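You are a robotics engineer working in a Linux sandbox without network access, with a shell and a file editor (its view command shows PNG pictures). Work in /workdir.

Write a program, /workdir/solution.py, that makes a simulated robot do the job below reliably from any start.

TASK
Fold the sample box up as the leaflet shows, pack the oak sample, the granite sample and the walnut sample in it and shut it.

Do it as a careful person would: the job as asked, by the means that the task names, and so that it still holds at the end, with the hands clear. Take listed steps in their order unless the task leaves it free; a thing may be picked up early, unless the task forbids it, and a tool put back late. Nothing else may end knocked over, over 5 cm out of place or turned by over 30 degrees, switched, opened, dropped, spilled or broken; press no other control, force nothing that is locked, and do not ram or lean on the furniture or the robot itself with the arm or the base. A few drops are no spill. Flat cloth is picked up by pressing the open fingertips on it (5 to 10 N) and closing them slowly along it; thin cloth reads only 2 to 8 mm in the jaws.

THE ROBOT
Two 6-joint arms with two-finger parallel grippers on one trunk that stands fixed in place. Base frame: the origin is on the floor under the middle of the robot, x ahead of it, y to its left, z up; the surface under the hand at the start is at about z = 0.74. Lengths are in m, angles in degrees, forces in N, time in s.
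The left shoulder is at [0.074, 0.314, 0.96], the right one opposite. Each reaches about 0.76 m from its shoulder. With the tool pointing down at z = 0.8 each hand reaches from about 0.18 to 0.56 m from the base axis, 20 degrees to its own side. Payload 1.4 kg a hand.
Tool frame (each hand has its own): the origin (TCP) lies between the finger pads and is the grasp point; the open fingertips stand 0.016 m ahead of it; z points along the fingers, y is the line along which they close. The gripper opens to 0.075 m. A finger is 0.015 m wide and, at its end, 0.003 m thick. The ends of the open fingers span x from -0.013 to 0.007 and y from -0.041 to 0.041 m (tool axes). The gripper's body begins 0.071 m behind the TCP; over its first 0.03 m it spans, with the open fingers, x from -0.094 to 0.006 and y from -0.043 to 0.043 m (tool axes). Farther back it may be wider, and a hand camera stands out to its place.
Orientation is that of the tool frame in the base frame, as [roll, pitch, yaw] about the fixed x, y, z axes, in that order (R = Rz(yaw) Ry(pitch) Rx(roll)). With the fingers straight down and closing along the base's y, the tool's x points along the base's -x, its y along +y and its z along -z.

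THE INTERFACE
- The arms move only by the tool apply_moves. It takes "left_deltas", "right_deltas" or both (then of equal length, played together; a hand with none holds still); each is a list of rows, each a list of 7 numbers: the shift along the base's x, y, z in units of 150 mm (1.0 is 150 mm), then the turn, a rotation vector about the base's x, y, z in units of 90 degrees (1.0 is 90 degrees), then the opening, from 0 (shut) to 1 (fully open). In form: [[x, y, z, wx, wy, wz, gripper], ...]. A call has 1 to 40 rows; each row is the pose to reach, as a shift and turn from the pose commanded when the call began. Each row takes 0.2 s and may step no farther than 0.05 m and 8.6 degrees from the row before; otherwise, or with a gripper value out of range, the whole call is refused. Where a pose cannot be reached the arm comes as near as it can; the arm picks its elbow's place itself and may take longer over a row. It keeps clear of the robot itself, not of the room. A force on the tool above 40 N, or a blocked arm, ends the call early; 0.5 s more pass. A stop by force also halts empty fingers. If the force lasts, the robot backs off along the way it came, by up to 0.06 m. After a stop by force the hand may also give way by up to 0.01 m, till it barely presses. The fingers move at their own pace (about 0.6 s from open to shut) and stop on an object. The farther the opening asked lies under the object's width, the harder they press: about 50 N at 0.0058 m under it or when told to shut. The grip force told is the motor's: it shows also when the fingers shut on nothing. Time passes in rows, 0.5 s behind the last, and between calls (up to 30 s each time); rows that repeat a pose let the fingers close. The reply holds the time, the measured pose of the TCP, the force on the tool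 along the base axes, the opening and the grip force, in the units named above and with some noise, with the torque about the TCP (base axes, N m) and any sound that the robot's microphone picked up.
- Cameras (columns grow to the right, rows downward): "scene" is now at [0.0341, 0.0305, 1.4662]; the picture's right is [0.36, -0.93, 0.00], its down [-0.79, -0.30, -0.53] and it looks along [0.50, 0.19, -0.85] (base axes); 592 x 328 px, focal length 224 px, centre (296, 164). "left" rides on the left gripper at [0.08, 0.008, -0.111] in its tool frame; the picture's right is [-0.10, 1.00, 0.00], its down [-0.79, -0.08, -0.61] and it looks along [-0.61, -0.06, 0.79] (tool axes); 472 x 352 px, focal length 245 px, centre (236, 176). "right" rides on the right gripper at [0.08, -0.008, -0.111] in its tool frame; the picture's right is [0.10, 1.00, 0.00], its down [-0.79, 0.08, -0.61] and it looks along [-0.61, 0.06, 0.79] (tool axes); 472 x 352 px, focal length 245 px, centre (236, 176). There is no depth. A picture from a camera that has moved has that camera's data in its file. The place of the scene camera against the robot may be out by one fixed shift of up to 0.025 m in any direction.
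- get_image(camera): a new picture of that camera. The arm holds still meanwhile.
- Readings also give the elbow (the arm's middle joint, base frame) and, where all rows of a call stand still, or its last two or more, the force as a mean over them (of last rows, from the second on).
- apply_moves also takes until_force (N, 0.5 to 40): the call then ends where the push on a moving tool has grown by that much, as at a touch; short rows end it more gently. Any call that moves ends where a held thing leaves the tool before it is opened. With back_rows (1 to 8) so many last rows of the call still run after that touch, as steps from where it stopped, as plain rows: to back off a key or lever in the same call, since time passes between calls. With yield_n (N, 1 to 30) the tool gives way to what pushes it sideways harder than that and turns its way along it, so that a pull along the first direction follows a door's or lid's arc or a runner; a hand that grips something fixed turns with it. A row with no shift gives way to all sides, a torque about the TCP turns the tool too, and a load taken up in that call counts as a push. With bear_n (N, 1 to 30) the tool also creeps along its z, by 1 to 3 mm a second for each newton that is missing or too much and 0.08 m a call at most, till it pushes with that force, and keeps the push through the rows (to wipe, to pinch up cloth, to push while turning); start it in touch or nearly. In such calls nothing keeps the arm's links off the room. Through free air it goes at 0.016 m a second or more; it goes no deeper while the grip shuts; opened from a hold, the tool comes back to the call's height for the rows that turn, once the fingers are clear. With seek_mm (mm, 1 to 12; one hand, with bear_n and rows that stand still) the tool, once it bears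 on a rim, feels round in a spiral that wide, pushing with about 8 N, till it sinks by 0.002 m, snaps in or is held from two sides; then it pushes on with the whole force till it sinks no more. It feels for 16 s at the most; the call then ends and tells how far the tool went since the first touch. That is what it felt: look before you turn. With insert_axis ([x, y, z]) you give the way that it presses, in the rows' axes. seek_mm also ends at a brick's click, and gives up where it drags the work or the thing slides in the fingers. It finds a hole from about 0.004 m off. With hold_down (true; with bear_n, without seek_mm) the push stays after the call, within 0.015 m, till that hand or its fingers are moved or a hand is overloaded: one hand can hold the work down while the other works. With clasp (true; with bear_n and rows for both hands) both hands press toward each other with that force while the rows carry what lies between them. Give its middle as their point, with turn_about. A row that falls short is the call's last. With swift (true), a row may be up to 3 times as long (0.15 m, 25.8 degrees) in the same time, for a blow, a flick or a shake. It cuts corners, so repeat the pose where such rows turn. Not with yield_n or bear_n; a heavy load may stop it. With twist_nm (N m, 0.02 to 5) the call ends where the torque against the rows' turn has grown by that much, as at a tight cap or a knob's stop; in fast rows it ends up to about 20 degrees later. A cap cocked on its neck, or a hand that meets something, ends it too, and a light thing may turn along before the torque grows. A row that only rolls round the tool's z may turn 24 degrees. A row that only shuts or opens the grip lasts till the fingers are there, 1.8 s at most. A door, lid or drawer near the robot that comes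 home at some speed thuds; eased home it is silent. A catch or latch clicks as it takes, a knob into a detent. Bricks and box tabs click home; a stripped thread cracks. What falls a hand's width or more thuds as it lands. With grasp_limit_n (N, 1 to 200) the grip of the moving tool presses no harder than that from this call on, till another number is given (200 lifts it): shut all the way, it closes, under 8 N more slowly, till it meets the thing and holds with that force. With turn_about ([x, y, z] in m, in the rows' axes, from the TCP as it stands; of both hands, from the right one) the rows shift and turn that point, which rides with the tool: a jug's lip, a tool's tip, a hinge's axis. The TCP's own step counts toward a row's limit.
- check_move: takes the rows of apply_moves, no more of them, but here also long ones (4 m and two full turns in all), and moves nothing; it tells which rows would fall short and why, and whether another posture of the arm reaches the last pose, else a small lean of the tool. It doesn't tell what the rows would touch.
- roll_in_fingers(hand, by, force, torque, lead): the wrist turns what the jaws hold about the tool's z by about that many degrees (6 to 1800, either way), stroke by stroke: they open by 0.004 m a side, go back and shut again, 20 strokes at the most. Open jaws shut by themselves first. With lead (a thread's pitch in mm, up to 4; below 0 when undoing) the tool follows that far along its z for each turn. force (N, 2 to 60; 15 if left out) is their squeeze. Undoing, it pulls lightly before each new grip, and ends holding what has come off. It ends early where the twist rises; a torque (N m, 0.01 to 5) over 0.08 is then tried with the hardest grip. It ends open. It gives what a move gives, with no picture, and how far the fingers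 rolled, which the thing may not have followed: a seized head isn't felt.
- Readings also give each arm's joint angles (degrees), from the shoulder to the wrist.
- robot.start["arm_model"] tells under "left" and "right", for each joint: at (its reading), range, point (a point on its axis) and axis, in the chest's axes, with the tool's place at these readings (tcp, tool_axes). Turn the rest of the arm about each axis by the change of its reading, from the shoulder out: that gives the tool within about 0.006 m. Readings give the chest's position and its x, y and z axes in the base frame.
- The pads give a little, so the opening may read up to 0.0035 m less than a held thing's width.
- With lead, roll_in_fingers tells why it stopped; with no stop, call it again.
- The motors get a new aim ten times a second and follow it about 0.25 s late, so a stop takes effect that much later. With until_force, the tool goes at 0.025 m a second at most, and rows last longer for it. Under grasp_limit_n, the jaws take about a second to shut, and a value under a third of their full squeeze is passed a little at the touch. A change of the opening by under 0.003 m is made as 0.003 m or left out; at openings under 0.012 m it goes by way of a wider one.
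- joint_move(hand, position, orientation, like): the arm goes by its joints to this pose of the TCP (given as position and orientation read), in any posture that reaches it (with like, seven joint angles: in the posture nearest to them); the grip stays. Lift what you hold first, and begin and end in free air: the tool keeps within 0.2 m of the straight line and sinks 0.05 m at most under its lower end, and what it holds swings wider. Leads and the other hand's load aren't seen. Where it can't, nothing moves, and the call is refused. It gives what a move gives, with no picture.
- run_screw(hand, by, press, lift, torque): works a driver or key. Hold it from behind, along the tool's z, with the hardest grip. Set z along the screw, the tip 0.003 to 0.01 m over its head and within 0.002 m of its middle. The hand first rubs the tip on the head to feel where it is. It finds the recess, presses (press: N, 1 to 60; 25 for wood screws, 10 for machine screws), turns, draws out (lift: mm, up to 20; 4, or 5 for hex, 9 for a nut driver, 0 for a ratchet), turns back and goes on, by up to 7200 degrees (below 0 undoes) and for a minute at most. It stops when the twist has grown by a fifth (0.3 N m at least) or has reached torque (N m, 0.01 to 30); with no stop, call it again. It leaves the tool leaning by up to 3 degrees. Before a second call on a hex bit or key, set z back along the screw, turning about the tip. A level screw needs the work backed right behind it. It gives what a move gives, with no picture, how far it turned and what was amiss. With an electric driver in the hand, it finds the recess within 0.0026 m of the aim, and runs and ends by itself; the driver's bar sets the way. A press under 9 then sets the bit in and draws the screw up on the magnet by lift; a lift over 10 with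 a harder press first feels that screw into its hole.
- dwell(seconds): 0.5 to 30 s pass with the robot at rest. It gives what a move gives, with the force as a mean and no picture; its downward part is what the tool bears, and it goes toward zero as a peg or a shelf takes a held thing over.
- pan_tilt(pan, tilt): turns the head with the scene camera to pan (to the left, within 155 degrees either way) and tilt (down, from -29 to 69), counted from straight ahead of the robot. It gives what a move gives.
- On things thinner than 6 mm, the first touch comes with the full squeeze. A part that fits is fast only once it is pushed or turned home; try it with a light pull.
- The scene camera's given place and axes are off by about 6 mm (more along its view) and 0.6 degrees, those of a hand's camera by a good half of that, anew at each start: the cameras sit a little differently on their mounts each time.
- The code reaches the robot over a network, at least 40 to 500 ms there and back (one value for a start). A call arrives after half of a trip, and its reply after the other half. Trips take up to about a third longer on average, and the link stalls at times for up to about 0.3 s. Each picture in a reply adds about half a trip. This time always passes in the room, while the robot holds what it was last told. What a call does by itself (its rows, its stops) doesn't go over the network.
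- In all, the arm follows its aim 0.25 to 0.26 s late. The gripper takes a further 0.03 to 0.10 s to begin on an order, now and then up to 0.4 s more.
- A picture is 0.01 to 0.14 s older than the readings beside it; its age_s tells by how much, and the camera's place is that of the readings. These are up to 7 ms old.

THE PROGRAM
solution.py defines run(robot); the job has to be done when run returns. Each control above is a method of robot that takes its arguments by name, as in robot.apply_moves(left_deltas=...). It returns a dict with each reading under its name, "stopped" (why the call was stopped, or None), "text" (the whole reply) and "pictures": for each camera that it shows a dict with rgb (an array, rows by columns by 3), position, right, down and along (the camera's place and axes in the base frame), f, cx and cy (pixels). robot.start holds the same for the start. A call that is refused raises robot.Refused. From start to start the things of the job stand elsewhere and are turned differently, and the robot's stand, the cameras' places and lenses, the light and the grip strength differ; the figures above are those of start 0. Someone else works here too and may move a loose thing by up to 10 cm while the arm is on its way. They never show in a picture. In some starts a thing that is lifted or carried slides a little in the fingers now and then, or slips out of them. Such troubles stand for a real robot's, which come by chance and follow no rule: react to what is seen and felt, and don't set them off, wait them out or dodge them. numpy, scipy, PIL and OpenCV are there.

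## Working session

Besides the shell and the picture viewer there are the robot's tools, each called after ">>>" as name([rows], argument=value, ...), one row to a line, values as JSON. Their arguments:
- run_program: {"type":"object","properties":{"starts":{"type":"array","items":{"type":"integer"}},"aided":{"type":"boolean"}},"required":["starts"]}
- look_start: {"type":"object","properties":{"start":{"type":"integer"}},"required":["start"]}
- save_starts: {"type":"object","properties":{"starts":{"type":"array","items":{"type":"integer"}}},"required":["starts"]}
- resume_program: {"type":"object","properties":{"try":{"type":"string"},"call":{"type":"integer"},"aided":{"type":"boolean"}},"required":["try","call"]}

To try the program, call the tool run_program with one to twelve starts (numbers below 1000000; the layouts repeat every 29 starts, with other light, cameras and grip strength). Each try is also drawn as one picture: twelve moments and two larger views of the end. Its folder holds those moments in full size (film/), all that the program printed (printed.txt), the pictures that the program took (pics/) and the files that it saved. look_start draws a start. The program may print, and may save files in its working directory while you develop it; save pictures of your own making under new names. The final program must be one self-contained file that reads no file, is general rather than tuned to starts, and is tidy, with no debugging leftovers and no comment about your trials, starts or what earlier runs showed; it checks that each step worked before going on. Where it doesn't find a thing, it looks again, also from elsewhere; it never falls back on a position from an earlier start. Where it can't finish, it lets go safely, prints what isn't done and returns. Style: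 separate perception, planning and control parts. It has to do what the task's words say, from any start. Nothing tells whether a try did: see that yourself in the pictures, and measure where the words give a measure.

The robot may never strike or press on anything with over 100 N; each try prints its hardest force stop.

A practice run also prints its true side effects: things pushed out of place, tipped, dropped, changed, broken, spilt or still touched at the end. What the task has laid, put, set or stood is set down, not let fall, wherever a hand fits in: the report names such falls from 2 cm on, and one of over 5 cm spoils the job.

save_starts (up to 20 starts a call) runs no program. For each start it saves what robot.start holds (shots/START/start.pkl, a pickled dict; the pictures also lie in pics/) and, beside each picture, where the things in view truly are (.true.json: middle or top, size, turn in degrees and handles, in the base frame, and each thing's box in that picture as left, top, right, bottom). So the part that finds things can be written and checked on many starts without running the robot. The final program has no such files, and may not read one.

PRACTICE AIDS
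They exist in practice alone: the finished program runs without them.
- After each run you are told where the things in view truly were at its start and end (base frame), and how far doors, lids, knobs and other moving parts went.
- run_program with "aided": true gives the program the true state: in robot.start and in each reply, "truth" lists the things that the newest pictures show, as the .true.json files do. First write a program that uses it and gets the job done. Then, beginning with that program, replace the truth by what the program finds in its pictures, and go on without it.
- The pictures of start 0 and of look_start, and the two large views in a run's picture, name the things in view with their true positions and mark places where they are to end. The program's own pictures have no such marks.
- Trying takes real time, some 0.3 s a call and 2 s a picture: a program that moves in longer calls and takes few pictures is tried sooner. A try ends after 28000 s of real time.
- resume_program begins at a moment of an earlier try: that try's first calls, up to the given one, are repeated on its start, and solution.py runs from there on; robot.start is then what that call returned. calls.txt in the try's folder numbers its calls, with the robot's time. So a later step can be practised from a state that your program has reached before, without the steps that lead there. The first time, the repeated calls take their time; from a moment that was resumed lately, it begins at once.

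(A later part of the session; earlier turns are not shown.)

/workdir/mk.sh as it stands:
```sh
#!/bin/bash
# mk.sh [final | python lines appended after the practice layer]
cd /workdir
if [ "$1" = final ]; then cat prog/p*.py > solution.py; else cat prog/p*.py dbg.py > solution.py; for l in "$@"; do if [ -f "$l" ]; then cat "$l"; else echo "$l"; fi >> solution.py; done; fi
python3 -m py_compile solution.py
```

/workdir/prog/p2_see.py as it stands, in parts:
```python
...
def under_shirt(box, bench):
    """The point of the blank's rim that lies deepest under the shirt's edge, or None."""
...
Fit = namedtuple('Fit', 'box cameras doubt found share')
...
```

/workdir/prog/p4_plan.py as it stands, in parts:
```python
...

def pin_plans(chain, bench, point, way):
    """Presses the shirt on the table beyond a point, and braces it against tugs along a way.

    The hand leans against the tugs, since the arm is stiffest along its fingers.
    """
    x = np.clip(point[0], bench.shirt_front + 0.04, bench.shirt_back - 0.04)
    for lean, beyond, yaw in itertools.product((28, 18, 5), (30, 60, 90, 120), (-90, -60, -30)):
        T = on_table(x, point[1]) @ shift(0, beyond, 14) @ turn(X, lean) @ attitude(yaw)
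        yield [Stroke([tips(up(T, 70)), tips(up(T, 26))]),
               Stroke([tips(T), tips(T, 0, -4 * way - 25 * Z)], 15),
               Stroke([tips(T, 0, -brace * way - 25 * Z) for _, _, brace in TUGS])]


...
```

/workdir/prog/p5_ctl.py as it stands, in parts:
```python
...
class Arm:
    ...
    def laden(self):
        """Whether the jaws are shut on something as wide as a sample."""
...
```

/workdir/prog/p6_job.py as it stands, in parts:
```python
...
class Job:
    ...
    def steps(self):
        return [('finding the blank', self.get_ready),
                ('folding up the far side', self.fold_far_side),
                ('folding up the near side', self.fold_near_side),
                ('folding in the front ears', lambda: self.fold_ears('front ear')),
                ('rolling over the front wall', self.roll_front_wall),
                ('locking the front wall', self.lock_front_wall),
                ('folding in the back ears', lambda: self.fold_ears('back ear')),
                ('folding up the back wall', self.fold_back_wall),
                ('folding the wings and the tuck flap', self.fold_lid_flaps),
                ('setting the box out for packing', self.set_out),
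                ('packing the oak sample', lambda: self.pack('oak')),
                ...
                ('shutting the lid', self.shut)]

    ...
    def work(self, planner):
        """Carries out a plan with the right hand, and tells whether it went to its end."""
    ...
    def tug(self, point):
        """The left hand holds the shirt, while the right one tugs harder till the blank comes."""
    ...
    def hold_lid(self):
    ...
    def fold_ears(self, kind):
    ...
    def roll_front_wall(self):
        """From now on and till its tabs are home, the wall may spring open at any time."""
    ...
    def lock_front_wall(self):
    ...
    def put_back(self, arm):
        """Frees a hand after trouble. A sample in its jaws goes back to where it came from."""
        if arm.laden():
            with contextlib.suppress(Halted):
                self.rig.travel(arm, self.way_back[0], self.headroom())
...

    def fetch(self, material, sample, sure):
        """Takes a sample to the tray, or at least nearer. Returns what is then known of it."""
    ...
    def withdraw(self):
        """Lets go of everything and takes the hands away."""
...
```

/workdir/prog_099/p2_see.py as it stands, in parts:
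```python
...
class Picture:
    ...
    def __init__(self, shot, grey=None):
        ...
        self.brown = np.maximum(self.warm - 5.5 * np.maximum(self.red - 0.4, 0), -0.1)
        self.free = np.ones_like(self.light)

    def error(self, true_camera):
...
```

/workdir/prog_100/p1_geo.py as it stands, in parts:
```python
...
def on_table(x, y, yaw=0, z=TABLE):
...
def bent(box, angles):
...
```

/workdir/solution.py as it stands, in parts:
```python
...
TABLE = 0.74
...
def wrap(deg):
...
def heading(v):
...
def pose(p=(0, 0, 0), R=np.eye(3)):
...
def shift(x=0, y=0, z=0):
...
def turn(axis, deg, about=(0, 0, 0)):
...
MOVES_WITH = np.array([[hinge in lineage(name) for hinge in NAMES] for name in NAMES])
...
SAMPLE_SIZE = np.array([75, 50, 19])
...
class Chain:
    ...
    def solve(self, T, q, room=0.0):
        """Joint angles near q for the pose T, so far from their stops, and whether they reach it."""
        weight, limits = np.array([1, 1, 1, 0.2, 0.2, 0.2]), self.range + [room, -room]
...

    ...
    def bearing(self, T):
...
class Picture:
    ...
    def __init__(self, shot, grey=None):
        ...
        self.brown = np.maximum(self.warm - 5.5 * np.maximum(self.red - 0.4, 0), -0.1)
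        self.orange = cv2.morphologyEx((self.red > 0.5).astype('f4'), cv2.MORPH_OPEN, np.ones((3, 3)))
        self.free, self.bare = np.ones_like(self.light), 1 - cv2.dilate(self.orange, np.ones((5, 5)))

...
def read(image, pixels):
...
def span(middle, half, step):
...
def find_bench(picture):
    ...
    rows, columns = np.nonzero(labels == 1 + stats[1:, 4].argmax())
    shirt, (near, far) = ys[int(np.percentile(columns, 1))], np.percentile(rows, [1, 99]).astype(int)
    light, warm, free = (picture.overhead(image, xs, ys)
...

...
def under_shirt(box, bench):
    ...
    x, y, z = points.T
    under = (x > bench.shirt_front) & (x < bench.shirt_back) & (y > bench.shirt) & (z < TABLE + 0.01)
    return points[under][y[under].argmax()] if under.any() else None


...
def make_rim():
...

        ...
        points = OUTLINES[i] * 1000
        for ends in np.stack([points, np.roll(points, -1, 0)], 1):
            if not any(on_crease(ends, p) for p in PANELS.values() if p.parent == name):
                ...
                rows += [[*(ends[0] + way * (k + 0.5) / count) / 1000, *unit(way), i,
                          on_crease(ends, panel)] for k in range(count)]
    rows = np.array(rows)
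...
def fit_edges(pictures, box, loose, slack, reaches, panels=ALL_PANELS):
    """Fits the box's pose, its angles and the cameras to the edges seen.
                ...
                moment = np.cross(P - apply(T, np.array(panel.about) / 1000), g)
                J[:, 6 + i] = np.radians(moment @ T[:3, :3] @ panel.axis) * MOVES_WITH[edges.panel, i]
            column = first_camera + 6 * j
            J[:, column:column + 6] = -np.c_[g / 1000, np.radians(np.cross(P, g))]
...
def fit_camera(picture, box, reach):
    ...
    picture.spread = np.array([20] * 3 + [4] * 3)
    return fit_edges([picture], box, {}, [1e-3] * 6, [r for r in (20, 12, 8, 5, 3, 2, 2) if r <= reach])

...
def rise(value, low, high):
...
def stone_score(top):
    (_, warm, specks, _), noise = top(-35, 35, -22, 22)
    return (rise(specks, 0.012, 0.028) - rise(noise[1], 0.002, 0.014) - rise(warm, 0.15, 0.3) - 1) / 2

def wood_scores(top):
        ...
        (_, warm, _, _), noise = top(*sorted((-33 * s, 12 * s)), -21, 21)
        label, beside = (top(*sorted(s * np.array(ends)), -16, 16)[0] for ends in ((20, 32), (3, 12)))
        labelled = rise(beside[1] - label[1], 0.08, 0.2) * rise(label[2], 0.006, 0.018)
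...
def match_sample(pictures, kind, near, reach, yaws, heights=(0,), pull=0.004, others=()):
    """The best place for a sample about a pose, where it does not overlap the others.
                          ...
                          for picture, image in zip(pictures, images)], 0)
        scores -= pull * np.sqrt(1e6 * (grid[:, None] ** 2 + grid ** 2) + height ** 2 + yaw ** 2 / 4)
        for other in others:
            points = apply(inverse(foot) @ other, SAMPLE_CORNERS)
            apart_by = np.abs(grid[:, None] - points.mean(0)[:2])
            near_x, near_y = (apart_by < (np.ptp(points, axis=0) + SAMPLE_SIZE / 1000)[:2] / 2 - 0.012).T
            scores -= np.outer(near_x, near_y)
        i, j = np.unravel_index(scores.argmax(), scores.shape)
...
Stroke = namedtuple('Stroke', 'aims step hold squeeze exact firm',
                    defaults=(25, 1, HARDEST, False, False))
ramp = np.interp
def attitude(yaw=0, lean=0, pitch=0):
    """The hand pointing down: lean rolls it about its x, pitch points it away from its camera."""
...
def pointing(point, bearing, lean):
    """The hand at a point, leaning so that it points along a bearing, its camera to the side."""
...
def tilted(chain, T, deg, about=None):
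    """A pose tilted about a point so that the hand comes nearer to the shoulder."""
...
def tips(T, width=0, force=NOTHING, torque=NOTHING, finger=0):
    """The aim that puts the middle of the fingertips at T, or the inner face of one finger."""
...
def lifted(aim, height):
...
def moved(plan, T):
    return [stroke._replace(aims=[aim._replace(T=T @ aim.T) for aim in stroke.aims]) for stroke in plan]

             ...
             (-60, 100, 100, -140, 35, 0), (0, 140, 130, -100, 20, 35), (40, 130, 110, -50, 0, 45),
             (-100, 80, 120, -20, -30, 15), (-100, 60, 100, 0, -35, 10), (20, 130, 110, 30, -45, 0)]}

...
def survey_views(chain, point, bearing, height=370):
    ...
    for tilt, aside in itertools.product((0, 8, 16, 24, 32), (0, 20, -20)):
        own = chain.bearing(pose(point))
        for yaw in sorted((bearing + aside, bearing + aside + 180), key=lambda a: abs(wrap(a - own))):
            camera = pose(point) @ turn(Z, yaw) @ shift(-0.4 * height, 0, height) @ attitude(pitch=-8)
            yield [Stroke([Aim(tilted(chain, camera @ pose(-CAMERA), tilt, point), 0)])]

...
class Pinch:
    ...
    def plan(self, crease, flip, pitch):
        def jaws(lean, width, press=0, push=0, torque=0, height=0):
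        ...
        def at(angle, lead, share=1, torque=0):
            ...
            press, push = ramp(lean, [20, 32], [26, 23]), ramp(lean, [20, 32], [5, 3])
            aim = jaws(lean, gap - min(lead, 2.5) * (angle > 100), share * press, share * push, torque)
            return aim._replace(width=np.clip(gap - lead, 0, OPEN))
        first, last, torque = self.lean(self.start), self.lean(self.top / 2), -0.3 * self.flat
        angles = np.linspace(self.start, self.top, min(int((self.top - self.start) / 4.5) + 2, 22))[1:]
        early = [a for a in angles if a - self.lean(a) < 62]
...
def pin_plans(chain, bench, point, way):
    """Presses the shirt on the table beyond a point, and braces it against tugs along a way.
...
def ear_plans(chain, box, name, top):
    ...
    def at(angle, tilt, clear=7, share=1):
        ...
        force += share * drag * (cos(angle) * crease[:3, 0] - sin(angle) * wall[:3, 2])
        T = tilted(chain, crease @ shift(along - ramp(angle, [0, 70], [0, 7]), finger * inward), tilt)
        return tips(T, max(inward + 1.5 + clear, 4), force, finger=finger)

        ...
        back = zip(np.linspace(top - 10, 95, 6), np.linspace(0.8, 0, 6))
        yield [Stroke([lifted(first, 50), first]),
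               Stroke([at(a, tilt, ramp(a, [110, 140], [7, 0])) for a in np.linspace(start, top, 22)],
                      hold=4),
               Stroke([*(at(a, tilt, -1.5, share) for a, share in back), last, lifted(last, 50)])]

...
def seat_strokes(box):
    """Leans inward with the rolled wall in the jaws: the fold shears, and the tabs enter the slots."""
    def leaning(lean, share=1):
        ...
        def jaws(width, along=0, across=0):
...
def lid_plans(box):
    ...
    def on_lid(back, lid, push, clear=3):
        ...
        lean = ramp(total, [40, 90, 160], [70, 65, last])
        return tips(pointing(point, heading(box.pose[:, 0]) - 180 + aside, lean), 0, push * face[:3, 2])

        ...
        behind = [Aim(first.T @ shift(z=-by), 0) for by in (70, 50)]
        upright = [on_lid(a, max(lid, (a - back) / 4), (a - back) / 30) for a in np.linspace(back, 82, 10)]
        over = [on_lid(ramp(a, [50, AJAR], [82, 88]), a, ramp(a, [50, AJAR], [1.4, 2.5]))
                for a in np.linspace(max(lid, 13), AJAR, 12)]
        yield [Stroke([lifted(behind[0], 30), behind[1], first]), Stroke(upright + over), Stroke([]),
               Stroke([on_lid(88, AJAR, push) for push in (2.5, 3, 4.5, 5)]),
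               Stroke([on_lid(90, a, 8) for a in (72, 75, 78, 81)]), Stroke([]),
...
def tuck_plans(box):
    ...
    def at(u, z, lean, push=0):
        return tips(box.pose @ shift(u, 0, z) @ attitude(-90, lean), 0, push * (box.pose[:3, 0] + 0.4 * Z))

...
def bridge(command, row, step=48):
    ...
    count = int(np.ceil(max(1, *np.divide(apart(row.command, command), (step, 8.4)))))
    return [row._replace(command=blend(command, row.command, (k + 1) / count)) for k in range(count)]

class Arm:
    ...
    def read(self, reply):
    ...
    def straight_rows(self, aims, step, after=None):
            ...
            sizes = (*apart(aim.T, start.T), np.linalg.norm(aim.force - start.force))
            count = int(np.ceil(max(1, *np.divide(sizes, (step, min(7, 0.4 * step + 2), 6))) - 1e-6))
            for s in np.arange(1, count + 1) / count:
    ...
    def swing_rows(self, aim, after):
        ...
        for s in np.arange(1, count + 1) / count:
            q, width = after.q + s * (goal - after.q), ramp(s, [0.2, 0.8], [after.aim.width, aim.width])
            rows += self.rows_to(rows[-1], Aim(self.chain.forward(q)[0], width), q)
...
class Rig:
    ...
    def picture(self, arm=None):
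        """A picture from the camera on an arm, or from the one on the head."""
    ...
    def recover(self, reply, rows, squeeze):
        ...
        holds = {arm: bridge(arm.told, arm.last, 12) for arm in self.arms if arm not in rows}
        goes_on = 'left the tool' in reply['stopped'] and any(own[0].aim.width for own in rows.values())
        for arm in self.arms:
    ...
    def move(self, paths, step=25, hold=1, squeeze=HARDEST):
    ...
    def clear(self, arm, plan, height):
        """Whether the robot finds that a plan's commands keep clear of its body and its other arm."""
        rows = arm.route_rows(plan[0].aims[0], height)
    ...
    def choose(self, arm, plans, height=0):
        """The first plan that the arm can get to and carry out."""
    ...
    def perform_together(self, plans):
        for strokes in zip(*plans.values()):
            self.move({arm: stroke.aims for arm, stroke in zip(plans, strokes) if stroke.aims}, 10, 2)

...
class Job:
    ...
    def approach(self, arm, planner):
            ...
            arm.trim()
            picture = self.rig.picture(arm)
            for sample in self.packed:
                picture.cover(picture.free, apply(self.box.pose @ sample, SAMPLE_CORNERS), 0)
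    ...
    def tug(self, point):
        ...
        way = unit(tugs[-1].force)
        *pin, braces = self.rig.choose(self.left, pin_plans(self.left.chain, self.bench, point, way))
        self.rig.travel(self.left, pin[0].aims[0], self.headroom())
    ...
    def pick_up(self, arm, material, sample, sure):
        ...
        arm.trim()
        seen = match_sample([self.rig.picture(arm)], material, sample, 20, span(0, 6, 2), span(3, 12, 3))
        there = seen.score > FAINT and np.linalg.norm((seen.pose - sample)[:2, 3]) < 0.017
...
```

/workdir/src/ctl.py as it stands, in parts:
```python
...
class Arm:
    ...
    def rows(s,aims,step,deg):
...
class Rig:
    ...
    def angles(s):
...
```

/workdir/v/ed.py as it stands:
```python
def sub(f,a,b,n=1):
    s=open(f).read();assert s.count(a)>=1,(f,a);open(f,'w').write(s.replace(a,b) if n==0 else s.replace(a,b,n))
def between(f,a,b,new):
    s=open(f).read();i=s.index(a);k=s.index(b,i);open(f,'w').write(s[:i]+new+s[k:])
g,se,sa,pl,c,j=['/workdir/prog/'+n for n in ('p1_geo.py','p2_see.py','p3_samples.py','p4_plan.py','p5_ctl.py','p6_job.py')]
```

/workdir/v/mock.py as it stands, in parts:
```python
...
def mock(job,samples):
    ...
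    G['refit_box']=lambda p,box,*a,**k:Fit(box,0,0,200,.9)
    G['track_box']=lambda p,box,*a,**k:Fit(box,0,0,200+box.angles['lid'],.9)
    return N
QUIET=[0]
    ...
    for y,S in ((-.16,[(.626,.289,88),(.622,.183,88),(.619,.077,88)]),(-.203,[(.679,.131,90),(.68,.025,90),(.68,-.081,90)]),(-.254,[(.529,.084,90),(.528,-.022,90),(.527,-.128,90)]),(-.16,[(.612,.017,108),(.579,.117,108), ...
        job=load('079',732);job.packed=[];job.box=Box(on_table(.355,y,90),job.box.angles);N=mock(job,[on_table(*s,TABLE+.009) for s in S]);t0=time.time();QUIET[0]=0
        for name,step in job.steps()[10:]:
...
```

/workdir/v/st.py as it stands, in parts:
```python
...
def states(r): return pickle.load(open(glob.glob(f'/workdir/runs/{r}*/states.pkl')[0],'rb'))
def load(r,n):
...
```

```bash
cd /workdir; ./mk.sh final; cp solution.py /tmp/before.py; cat > /tmp/e.py <<'E'
exec(open('/workdir/v/ed.py').read())
def brk(f,a,b,ind):
    "break the line between a and b"
    sub(f,a+' '+b,a+'\n'+' '*ind+b)
sub(g,'"""Joint angles near q for the pose T, so far from their stops, and whether they reach it."""','"""Joint angles near q for a pose, so far from their stops, and whether they reach it."""')
brk(se,"cv2.MORPH_OPEN,","np.ones((3, 3)))",39)
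sub(se,"self.free, self.bare = np.ones_like(self.light), 1 - cv2","self.free = np.ones_like(self.light)\n        self.bare = 1 - cv2")
sub(se,"shirt, (near, far) = ys[int(np.percentile(columns, 1))], np","shirt = ys[int(np.percentile(columns, 1))]\n    near, far = np")
sub(se,"(y > bench.shirt) & (z < TABLE + 0.01)","(y > bench.shirt)\n    under &= z < TABLE + 0.01")
sub(se,"J[:, 6 + i] = np.radians(moment @ T[:3, :3] @ panel.axis) * MOVES_WITH[edges.panel, i]","J[:, 6 + i] = np.radians(moment @ T[:3, :3] @ panel.axis)\n            J[:, 6:first_camera] *= MOVES_WITH[edges.panel]")
sub(se,"    return fit_edges([picture], box, {}, [1e-3] * 6, [r for r in (20, 12, 8, 5, 3, 2, 2) if r <= reach])","    reaches = [r for r in (20, 12, 8, 5, 3, 2, 2) if r <= reach]\n    return fit_edges([picture], box, {}, [1e-3] * 6, reaches)")
sub(sa,"    return (rise(specks, 0.012, 0.028) - rise(noise[1], 0.002, 0.014) - rise(warm, 0.15, 0.3) - 1) / 2","    coloured = rise(noise[1], 0.002, 0.014) + rise(warm, 0.15, 0.3)\n    return (rise(specks, 0.012, 0.028) - coloured - 1) / 2")
brk(sa,"-16, 16)[0]","for ends in",25)
sub(sa,"        scores -= pull * np.sqrt(1e6 * (grid[:, None] ** 2 + grid ** 2) + height ** 2 + yaw ** 2 / 4)","        squares = 1e6 * (grid[:, None] ** 2 + grid ** 2) + height ** 2 + yaw ** 2 / 4\n        scores -= pull * np.sqrt(squares)")
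sub(sa,'''            apart_by = np.abs(grid[:, None] - points.mean(0)[:2])
            near_x, near_y = (apart_by < (np.ptp(points, axis=0) + SAMPLE_SIZE / 1000)[:2] / 2 - 0.012).T
''','''            least = (np.ptp(points, axis=0) + SAMPLE_SIZE / 1000)[:2] / 2 - 0.012
            near_x, near_y = (np.abs(grid[:, None] - points.mean(0)[:2]) < least).T
''')
brk(pl,"for aim in stroke.aims])","for stroke in plan]",12)
brk(pl,"(-100, 60, 100, 0, -35, 10),","(20, 130, 110, 30, -45, 0)]}",13)
sub(pl,'''        own = chain.bearing(pose(point))
        for yaw in sorted((bearing + aside, bearing + aside + 180), key=lambda a: abs(wrap(a - own))):
            camera = pose(point) @ turn(Z, yaw) @ shift(-0.4 * height, 0, height) @ attitude(pitch=-8)
''','''        own, yaws = chain.bearing(pose(point)), (bearing + aside, bearing + aside + 180)
        for yaw in sorted(yaws, key=lambda a: abs(wrap(a - own))):
            camera = (pose(point) @ turn(Z, yaw) @ shift(-0.4 * height, 0, height)
                      @ attitude(pitch=-8))
''')
sub(pl,"            aim = jaws(lean, gap - min(lead, 2.5) * (angle > 100), share * press, share * push, torque)","            width = gap - min(lead, 2.5) * (angle > 100)\n            aim = jaws(lean, width, share * press, share * push, torque)")
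sub(pl,"        angles = np.linspace(self.start, self.top, min(int((self.top - self.start) / 4.5) + 2, 22))[1:]","        count = min(int((self.top - self.start) / 4.5) + 2, 22)\n        angles = np.linspace(self.start, self.top, count)[1:]")
sub(pl,'''        T = tilted(chain, crease @ shift(along - ramp(angle, [0, 70], [0, 7]), finger * inward), tilt)
        return tips(T, max(''','''        T = crease @ shift(along - ramp(angle, [0, 70], [0, 7]), finger * inward)
        return tips(tilted(chain, T, tilt), max(''')
sub(pl,'''        yield [Stroke([lifted(first, 50), first]),
               Stroke([at(a, tilt, ramp(a, [110, 140], [7, 0])) for a in np.linspace(start, top, 22)],
                      hold=4),
''','''        sweep = [at(a, tilt, ramp(a, [110, 140], [7, 0])) for a in np.linspace(start, top, 22)]
        yield [Stroke([lifted(first, 50), first]), Stroke(sweep, hold=4),
''')
sub(pl,'"""Leans inward with the rolled wall in the jaws: the fold shears, and the tabs enter the slots."""','"""Leans inward with the rolled wall in the jaws, which shears its tabs into their slots."""')
sub(pl,"        return tips(pointing(point, heading(box.pose[:, 0]) - 180 + aside, lean), 0, push * face[:3, 2])","        T = pointing(point, heading(box.pose[:, 0]) - 180 + aside, lean)\n        return tips(T, 0, push * face[:3, 2])")
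brk(pl,"(a - back) / 30)","for a in np.linspace(back, 82, 10)]",19)
sub(pl,'''Stroke(upright + over), Stroke([]),
               Stroke([on_lid(88''','''Stroke(upright + over),
               Stroke([]), Stroke([on_lid(88''')
sub(pl,"        return tips(box.pose @ shift(u, 0, z) @ attitude(-90, lean), 0, push * (box","        T = box.pose @ shift(u, 0, z) @ attitude(-90, lean)\n        return tips(T, 0, push * (box")
brk(c,"(k + 1) / count))","for k in range(count)]",12)
sub(c,"            count = int(np.ceil(max(1, *np.divide(sizes, (step, min(7, 0.4 * step + 2), 6))) - 1e-6))","            limits = step, min(7, 0.4 * step + 2), 6\n            count = int(np.ceil(max(1, *np.divide(sizes, limits)) - 1e-6))")
sub(c,"q, width = after.q + s * (goal - after.q), ramp(","q = after.q + s * (goal - after.q)\n            width = ramp(")
sub(c,"        goes_on = 'left the tool' in reply['stopped'] and any(own[0].aim.width for own in rows.values())","        half_open = any(own[0].aim.width for own in rows.values())\n        goes_on = half_open and 'left the tool' in reply['stopped']")
sub(c,'''"""Whether the robot finds that a plan's commands keep clear of its body and its other arm."""''','''"""Whether the robot finds that a plan keeps clear of its body and its other arm."""''')
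sub(c,"            self.move({arm: stroke.aims for arm, stroke in zip(plans, strokes) if stroke.aims}, 10, 2)","            paths = {arm: stroke.aims for arm, stroke in zip(plans, strokes) if stroke.aims}\n            self.move(paths, 10, 2)")
sub(j,"        *pin, braces = self.rig.choose(self.left, pin_plans(self.left.chain, self.bench, point, way))","        pins = pin_plans(self.left.chain, self.bench, point, way)\n        *pin, braces = self.rig.choose(self.left, pins)")
sub(j,"        seen = match_sample([self.rig.picture(arm)], material, sample, 20, span(0, 6, 2), span(3, 12, 3))","        picture = self.rig.picture(arm)\n        seen = match_sample([picture], material, sample, 20, span(0, 6, 2), span(3, 12, 3))")
E
python3 /tmp/e.py; awk 'length>100{print FILENAME":"FNR":"$0}' prog/p*.py | cut -c6-; ./mk.sh; cat > /tmp/u.py <<'E'
import ast,re,builtins
src=''.join(open(f).read() for f in sorted(__import__('glob').glob('/workdir/prog/p*.py')));t=ast.parse(src)
names=[n.name for n in ast.walk(t) if isinstance(n,(ast.FunctionDef,ast.ClassDef))]+[x.id for n in t.body if isinstance(n,ast.Assign) for k in n.targets for x in ast.walk(k) if isinstance(x,ast.Name)]
print('unused',[n for n in names if len(re.findall(r'\b'+n+r'\b',src))<2])
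stored={n.id for n in ast.walk(t) if isinstance(n,ast.Name) and isinstance(n.ctx,ast.Store)}|{a.arg for a in ast.walk(t) if isinstance(a,ast.arg)}|set(names)|set(dir(builtins))|{(a.asname or a.name) for n in ast.walk(t) if isinstance(n,(ast.Import,ast.ImportFrom)) for a in n.names}|{h.name for h in ast.walk(t) if isinstance(h,ast.ExceptHandler)}
print('undefined',{n.id for n in ast.walk(t) if isinstance(n,ast.Name)}-stored)
for f in ast.walk(t):
    if isinstance(f,ast.FunctionDef):
        st={n.id for n in ast.walk(f) if isinstance(n,ast.Name) and isinstance(n.ctx,ast.Store)}|{a.arg for a in f.args.args};ld={n.id for n in ast.walk(f) if isinstance(n,ast.Name) and isinstance(n.ctx,ast.Load)}
        if st-ld-{'_','self'}: print(f.name,st-ld-{'_','self'})
E
python3 /tmp/u.py; cat v/trk.py | head -30; sed -i "s/job=load('079',732);job.packed=\[\]/job=load('100_start147',min(n for n,(b,d) in pickle.load(open('runs\/100_start147\/states.pkl','rb')).items() if d['step']==10));job.guesses=[];job.packed=[]/" v/mock.py; python3 v/mock.py 2>&1 | tail -26 | cut -c1-120
```

```text
unused ['run', '__call__']
undefined set()
pin_plans {'chain'}
import sys,time
exec(open('/workdir/v/guess.py').read().split("if __name__")[0].replace("'/workdir/v/st.py').read()","'/workdir/v/st.py').read().replace('/prog/','/'+sys.argv[1]+'/')"))
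for r in sys.argv[2:]:
  F=film(r);out=[]
  for i,f in enumerate(F):
    tr=f.get('tracks',[])
    if tr and tr[0]['count']==2:
        ps=[pic(F[i-1]),pic(f)]
        fit=best_fit(ps,[track_box(ps,Box(*t['box']),t['unsure'],t['reach']) for t in tr])
        T={t['name']:t for g in F[i-1:i+1] for t in g['truth']};t=T.get('sample box')
        if t:
            c=apply(frame(fit.box,'floor'),[0,0,.0015]);d=np.linalg.norm(c[:2]-t['centre'][:2]-f['gauge'])*1000
            out.append((f['n'],d,abs(wrap(2*(heading(fit.box.pose[:,0])-t['yaw']-90))/2),fit.share,fit.found))
  o=np.array(out);print(r,len(o),'mean',o[:,1:].mean(0)*[1,1,100,1],'worst',o[:,1].max().round(1),o[:,2].max().round(1),o[:,3].min().round(2),o[:,4].min(),[int(x[0]) for x in o if x[1]>4 or x[3]<0.55])
packing the oak sample 45.7 [  0. -57.   3.]
packing the granite sample 87.2 [0. 0. 3.]
packing the walnut sample 128.70000000000002 [ 0. 57.  3.]
Traceback (most recent call last):
  File "/workdir/v/mock.py", line 32, in <module>
    QUIET[0]=name[0]=='s';step();print(name,N[1]*.2,job.packed[-1][:3,3]*1000)
                          ~~~~^^
  File "<string>", line 486, in shut
  File "<string>", line 88, in look
  File "<string>", line 339, in best_fit
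  File "<string>", line 335, in score
TypeError: 'int' object is not iterable
```

```bash
cd /workdir; cat > /tmp/e.py <<'E'
exec(open('/workdir/v/ed.py').read())
sub(pl,"def pin_plans(chain, bench","def pin_plans(bench")
sub(j,'''        pins = pin_plans(self.left.chain, self.bench, point, way)
        *pin, braces = self.rig.choose(self.left, pins)''','''        *pin, braces = self.rig.choose(self.left, pin_plans(self.bench, point, way))''')
E
python3 /tmp/e.py; python3 v/trk.py prog 100_start147 2>&1 | tail -2; python3 v/trk.py prog_100 100_start147 2>&1 | tail -1; cat > /tmp/m.py <<'E'
src=open('/workdir/v/mock.py').read().split("if __name__")[0].replace("Fit(box,0,0,200+box.angles['lid'],.9)","Fit(box,[],0,200,.9)")
exec(src)
QUIET[0]=1
def run_steps(run,step,last,truth):
    S=pickle.load(open(f'/workdir/runs/{run}/states.pkl','rb'));n=min(n for n,(b,d) in S.items() if d['step']==step) if step>1 else truth
    job=load(run,n);job.guesses=[];job.way_back=[];N=mock(job,[on_table(.6,y,90,TABLE+.009) for y in (.28,.18,.08)]);G=globals()
    G['best_fit']=lambda p,fits:fits[0]
    return job,N
job,N=run_steps('100_start123',1,2,122);job.tug(under_shirt(job.box,job.bench));print('tug',N);job.withdraw()
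job,N=run_steps('100_start116',1,2,91);job.tug(under_shirt(job.box,job.bench));print('tug',N)
job,N=run_steps('100_start147',4,6,0);job.rig.sounds='click';job.roll_front_wall();job.lock_front_wall();print('front',N,job.guesses)
job.box=bent(job.box,{'front':15,'top':47,'inner':58});job.roll_front_wall();print('low front',N);job.guesses=[]
job.left.adrift=True;job.left.regain_track=lambda:None;job.hold_lid();job.work(seat_plans)
try: job.fold_ears('back ear')
except Trouble as e: print(e)
job,N=run_steps('100_start147',10,14,0)
for name,step in job.steps()[10:13]: step();print(name)
s=job.box.pose@shift(-35,57,3);job.packed.pop();print(job.fetch('wood',s,True))
E
python3 /tmp/m.py 2>&1 | tail -14; ./mk.sh final
```

```text
100_start147 45 mean [  2.    0.3  81.3 386.3] worst 3.8 0.8 0.62 274.0 []
100_start147 45 mean [  2.    0.3  81.3 386.3] worst 3.8 0.8 0.62 274.0 []
tug [2, 119.0]
Traceback (most recent call last):
  File "/tmp/m.py", line 9, in <module>
    job,N=run_steps('100_start123',1,2,122);job.tug(under_shirt(job.box,job.bench));print('tug',N);job.withdraw()
                                                                                                   ~~~~~~~~~~~~^^
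  File "<string>", line 497, in withdraw
  File "<string>", line 437, in put_back
IndexError: list index out of range
```

```bash
cd /workdir; python3 - <<'E'
exec(open('/workdir/v/ed.py').read())
sub(j,'''        if arm.laden():
            with contextlib''','''        if arm.laden() and self.way_back:
            with contextlib''')
E
python3 /tmp/m.py 2>&1 | tail -14 | cut -c1-150; ./mk.sh final
```

```text
tug [2, 119.0]
tug [2, 120.0]
front [9, 396.5] []
low front [12, 542.5]
an ear does not stay in
packing the oak sample
packing the granite sample
packing the walnut sample
Sample(pose=array([[-0. , -1. ,  0. ,  0.3],
       [ 1. , -0. ,  0. , -0.2],
       [ 0. ,  0. ,  1. ,  0.7],
       [ 0. ,  0. ,  0. ,  1. ]]), score=0.6)
```

```bash
cd /workdir; cp -r prog prog_103; ./mk.sh final; grep -c "truth\|pickle\|open(" solution.py; md5sum solution.py
```

```text
0
e8fd39bfdaf099c05c68a3ca27adca39  solution.py
```

>>> run_program(starts=[200,201,202,203,204,205,206,207,208,209,210,211])

```text
start 200: the program ran to its end; ended at 1677 s after 866 calls; force stops 7, the hardest at 40 N; side effects: none; picture: runs/103_start200/film.png
truly, at the start (base frame, m): sample box middle [0.397, -0.27, 0.741], turned -92.0 degrees; oak sample middle [0.571, 0.187, 0.758], turned -170.0 degrees; sample box inside top [0.399, -0.27, 0.743], turned -92.0 degrees; granite sample middle [0.589, 0.082, 0.758], turned -170.0 degrees; walnut sample middle [0.606, -0.023, 0.758], turned -170.0 degrees; sample box left front ear middle [0.3, -0.14, 0.741], turned to -0.0 degrees (shut 90.0, open 0.0); sample box front wall middle [0.296, -0.266, 0.741], turned to -0.0 degrees (shut 90.0, open 0.0); sample box wall top middle [0.268, -0.265, 0.741],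 turned to -0.0 degrees (shut 90.0, open 0.0); sample box inner wall middle [0.241, -0.264, 0.741], turned to -0.0 degrees (shut 90.0, open 0.0); sample box left side middle [0.402, -0.144, 0.741], turned to 0.0 degrees (shut 90.0, open 0.0); sample box left back ear middle [0.503, -0.148, 0.741], turned to 0.0 degrees (shut 90.0, open 0.0); sample box leaflet middle [0.704, 0.46, 0.875], turned -90.0 degrees; sample box right front ear middle [0.29, -0.392, 0.741], turned to -0.0 degrees (shut 90.0, open 0.0); sample box back wall middle [0.498, -0.274, 0.741], turned to -0.0 degrees (shut 90.0, open 0.0); sample box right side middle [0.392, -0.396, 0.741], turned to 0.0 degrees (shut 90.0, open 0.0); orange work t-shirt middle [0.337, 0.123, 0.751], its own corners (two of the hem, then the upper outer ends) [[0.292, 0.28, 0.749], [0.384, 0.28, 0.75], [0.437, 0.178, 0.75], [0.236, 0.178, 0.75]], the middle of its top edge [0.337, 0.306, 0.742], 28% lying open
truly, at the end (base frame, m): sample box middle [0.348, -0.166, 0.741], turned 0.0 degrees; oak sample middle [0.411, -0.164, 0.752], turned 179.0 degrees; sample box inside top [0.348, -0.164, 0.743], turned 0.0 degrees; granite sample middle [0.357, -0.172, 0.752], turned 177.0 degrees; walnut sample middle [0.294, -0.186, 0.752], turned 180.0 degrees; orange work t-shirt middle [0.337, 0.123, 0.751], its own corners (two of the hem, then the upper outer ends) [[0.292, 0.28, 0.749], [0.384, 0.28, 0.75], [0.437, 0.178, 0.75], [0.236, 0.178, 0.75]], the middle of its top edge [0.337, 0.306, 0.742], 28% lying open; sample box wall top middle [0.349, -0.239, 0.791], turned to 89.4 degrees (shut 90.0, open 0.0); sample box left front ear middle [0.276, -0.24, 0.766], turned to 89.6 degrees (shut 90.0, open 0.0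); sample box front wall middle [0.349, -0.243, 0.766], turned to 89.4 degrees (shut 90.0, open 0.0); sample box inner wall middle [0.349, -0.236, 0.767], turned to 89.8 degrees (shut 90.0, open 0.0); sample box left side middle [0.247, -0.167, 0.766], turned to 89.5 degrees (shut 90.0, open 0.0); sample box lid middle [0.348, -0.161, 0.787], turned to 92.7 degrees (shut 90.0, open 0.0); sample box right side middle [0.45, -0.165, 0.766], turned to 89.8 degrees (shut 90.0, open 0.0); sample box left back ear middle [0.274, -0.093, 0.766], turned to 89.6 degrees (shut 90.0, open 0.0); sample box back wall middle [0.348, -0.089, 0.766], turned to 89.9 degrees (shut 90.0, open 0.0)
truly, parts that move: sample box left front ear turns from 90 (shut) to 0 (open) degrees: -0 at the start, -9.4 to 160.8 on the way, 89.6 at the end; sample box front wall turns from 90 (shut) to 0 (open) degrees: -0 at the start, -0.1 to 91.1 on the way, 89.4 at the end; sample box wall top turns from 90 (shut) to 0 (open) degrees: -0 at the start, -0.1 to 98.3 on the way, 89.4 at the end; sample box inner wall turns from 90 (shut) to 0 (open) degrees: -0 at the start, -0.1 to 109.4 on the way, 89.8 at the end; sample box left side turns from 90 (shut) to 0 (open) degrees: 0 at the start, 0 to 91.8 on the way, 89.5 at the end; sample box left back ear turns from 90 (shut) to 0 (open) degrees: 0 at the start, -9.5 to 160.5 on the way, 89.6 at the end; sample box right front ear turns from 90 (shut) to 0 (open) degrees: -0 at the start, -9 to 165.8 on the way, 89.6 at the end; sample box back wall turns from 90 (shut) to 0 (open) degrees: -0 at the start, -0.2 to 90.6 on the way, 89.9 at the end
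Trying again, because a flap does not stay up.

start 201: the program ran to its end; ended at 1302 s after 617 calls; force stops 0; side effects: none; picture: runs/103_start201/film.png
truly, at the start (base frame, m): sample box middle [0.412, -0.265, 0.741], turned -101.0 degrees; oak sample middle [0.589, 0.229, 0.758], turned -180.0 degrees; sample box inside top [0.414, -0.265, 0.743], turned -101.0 degrees; granite sample middle [0.59, 0.123, 0.758], turned -180.0 degrees; walnut sample middle [0.591, 0.017, 0.758], turned -180.0 degrees; sample box left front ear middle [0.334, -0.122, 0.741], turned to -0.0 degrees (shut 90.0, open 0.0); sample box wall top middle [0.285, -0.242, 0.741], turned to -0.0 degrees (shut 90.0, open 0.0); sample box inner wall middle [0.258, -0.237, 0.741], turned to -0.0 degrees (shut 90.0, open 0.0); sample box front wall middle [0.313, -0.247, 0.741], turned to -0.0 degrees (shut 90.0, open 0.0); sample box left side middle [0.435, -0.141, 0.741], turned to 0.0 degrees (shut 90.0, open 0.0); sample box right front ear middle [0.289, -0.37, 0.741], turned to -0.0 degrees (shut 90.0, open 0.0); sample box left back ear middle [0.534, -0.16, 0.741], turned to 0.0 degrees (shut 90.0, open 0.0); sample box right side middle [0.389, -0.389, 0.741], turned to 0.0 degrees (shut 90.0, open 0.0); sample box back wall middle [0.512, -0.284, 0.741], turned to -0.0 degrees (shut 90.0, open 0.0); orange work t-shirt middle [0.337, 0.173, 0.751], its own corners (two of the hem, then the upper outer ends) [[0.292, 0.33, 0.749], [0.384, 0.33, 0.75], [0.437, 0.228, 0.75], [0.236, 0.228, 0.75]], the middle of its top edge [0.337, 0.356, 0.742], 28% lying open; sample box right back ear middle [0.488, -0.407, 0.741], turned to 0.0 degrees (shut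 90.0, open 0.0)
truly, at the end (base frame, m): walnut sample middle [0.292, -0.153, 0.752], turned 179.0 degrees; orange work t-shirt middle [0.337, 0.173, 0.751], its own corners (two of the hem, then the upper outer ends) [[0.292, 0.33, 0.749], [0.384, 0.33, 0.75], [0.437, 0.228, 0.75], [0.236, 0.228, 0.75]], the middle of its top edge [0.337, 0.356, 0.742], 28% lying open; sample box wall top middle [0.344, -0.225, 0.791], turned to 89.3 degrees (shut 90.0, open 0.0); sample box front wall middle [0.344, -0.229, 0.766], turned to 89.4 degrees (shut 90.0, open 0.0); sample box inner wall middle [0.344, -0.222, 0.767], turned to 89.8 degrees (shut 90.0, open 0.0); sample box lid flap middle [0.345, -0.217, 0.768], turned to 86.4 degrees (shut 90.0, open 0.0); sample box lid middle [0.346, -0.145, 0.79], turned to 93.3 degrees (shut 90.0, open 0.0); sample box left side middle [0.244, -0.15, 0.766], turned to 89.7 degrees (shut 90.0, open 0.0); sample box left lid wing middle [0.249, -0.146, 0.771], turned to 90.2 degrees (shut 90.0, open 0.0); sample box right lid wing middle [0.442, -0.15, 0.771], turned to 91.2 degrees (shut 90.0, open 0.0); sample box right side middle [0.447, -0.154, 0.766], turned to 89.9 degrees (shut 90.0, open 0.0)
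truly, parts that move: sample box left front ear turns from 90 (shut) to 0 (open) degrees: -0 at the start, -10.4 to 160.9 on the way, 89.6 at the end; sample box wall top turns from 90 (shut) to 0 (open) degrees: -0 at the start, -0.1 to 97.7 on the way, 89.3 at the end; sample box inner wall turns from 90 (shut) to 0 (open) degrees: -0 at the start, -0.2 to 109.8 on the way, 89.8 at the end; sample box front wall turns from 90 (shut) to 0 (open) degrees: -0 at the start, -0 to 92.8 on the way, 89.4 at the end; sample box left side turns from 90 (shut) to 0 (open) degrees: 0 at the start, 0 to 93.7 on the way, 89.7 at the end; sample box right front ear turns from 90 (shut) to 0 (open) degrees: -0 at the start, -9.9 to 165.4 on the way, 89.6 at the end; sample box left back ear turns from 90 (shut) to 0 (open) degrees: 0 at the start, -10.5 to 160.6 on the way, 89.4 at the end; sample box right side turns from 90 (shut) to 0 (open) degrees: 0 at the start, 0 to 91.6 on the way, 89.9 at the end

start 202: the program ran to its end; ended at 1723 s after 733 calls; force stops 0; side effects: none; picture: runs/103_start202/film.png
truly, at the start (base frame, m): sample box middle [0.447, -0.283, 0.741], turned -88.0 degrees; oak sample middle [0.526, 0.248, 0.758], turned -179.0 degrees; sample box inside top [0.449, -0.283, 0.743], turned -88.0 degrees; granite sample middle [0.528, 0.142, 0.758], turned -179.0 degrees; walnut sample middle [0.529, 0.036, 0.758], turned -179.0 degrees; sample box left front ear middle [0.34, -0.161, 0.741], turned to -0.0 degrees (shut 90.0, open 0.0); sample box inner wall middle [0.291, -0.289, 0.741], turned to -0.0 degrees (shut 90.0, open 0.0); sample box wall top middle [0.318, -0.288, 0.741], turned to -0.0 degrees (shut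 90.0, open 0.0); sample box front wall middle [0.346, -0.287, 0.741], turned to -0.0 degrees (shut 90.0, open 0.0); sample box left side middle [0.443, -0.157, 0.741], turned to 0.0 degrees (shut 90.0, open 0.0); sample box right front ear middle [0.349, -0.413, 0.741], turned to -0.0 degrees (shut 90.0, open 0.0); sample box leaflet middle [0.704, 0.46, 0.875], turned -90.0 degrees; sample box left back ear middle [0.543, -0.154, 0.741], turned to 0.0 degrees (shut 90.0, open 0.0); sample box right side middle [0.452, -0.409, 0.741], turned to 0.0 degrees (shut 90.0, open 0.0); sample box back wall middle [0.548, -0.28, 0.741], turned to -0.0 degrees (shut 90.0, open 0.0); orange work t-shirt middle [0.337, 0.123, 0.751], its own corners (two of the hem, then the upper outer ends) [[0.292, 0.28, 0.749], [0.384, 0.28, 0.75], [0.437, 0.178, 0.75], [0.236, 0.178, 0.75]], the middle of its top edge [0.337, 0.306, 0.742], 28% lying open
truly, at the end (base frame, m): walnut sample middle [0.314, -0.153, 0.752], turned 179.0 degrees; orange work t-shirt middle [0.337, 0.123, 0.751], its own corners (two of the hem, then the upper outer ends) [[0.292, 0.28, 0.749], [0.384, 0.28, 0.75], [0.437, 0.178, 0.75], [0.236, 0.178, 0.75]], the middle of its top edge [0.337, 0.306, 0.742], 28% lying open; sample box wall top middle [0.369, -0.231, 0.791], turned to 89.3 degrees (shut 90.0, open 0.0); sample box front wall middle [0.369, -0.235, 0.766], turned to 89.4 degrees (shut 90.0, open 0.0); sample box inner wall middle [0.369, -0.227, 0.767], turned to 89.9 degrees (shut 90.0, open 0.0); sample box lid flap middle [0.369, -0.223, 0.764], turned to 84.6 degrees (shut 90.0, open 0.0); sample box left side middle [0.267, -0.159, 0.766], turned to 89.7 degrees (shut 90.0, open 0.0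); sample box lid middle [0.368, -0.151, 0.787], turned to 95.0 degrees (shut 90.0, open 0.0); sample box left lid wing middle [0.271, -0.154, 0.768], turned to 90.3 degrees (shut 90.0, open 0.0); sample board middle [0.526, 0.142, 0.744], turned -179.0 degrees; sample box right side middle [0.469, -0.156, 0.766], turned to 91.1 degrees (shut 90.0, open 0.0)
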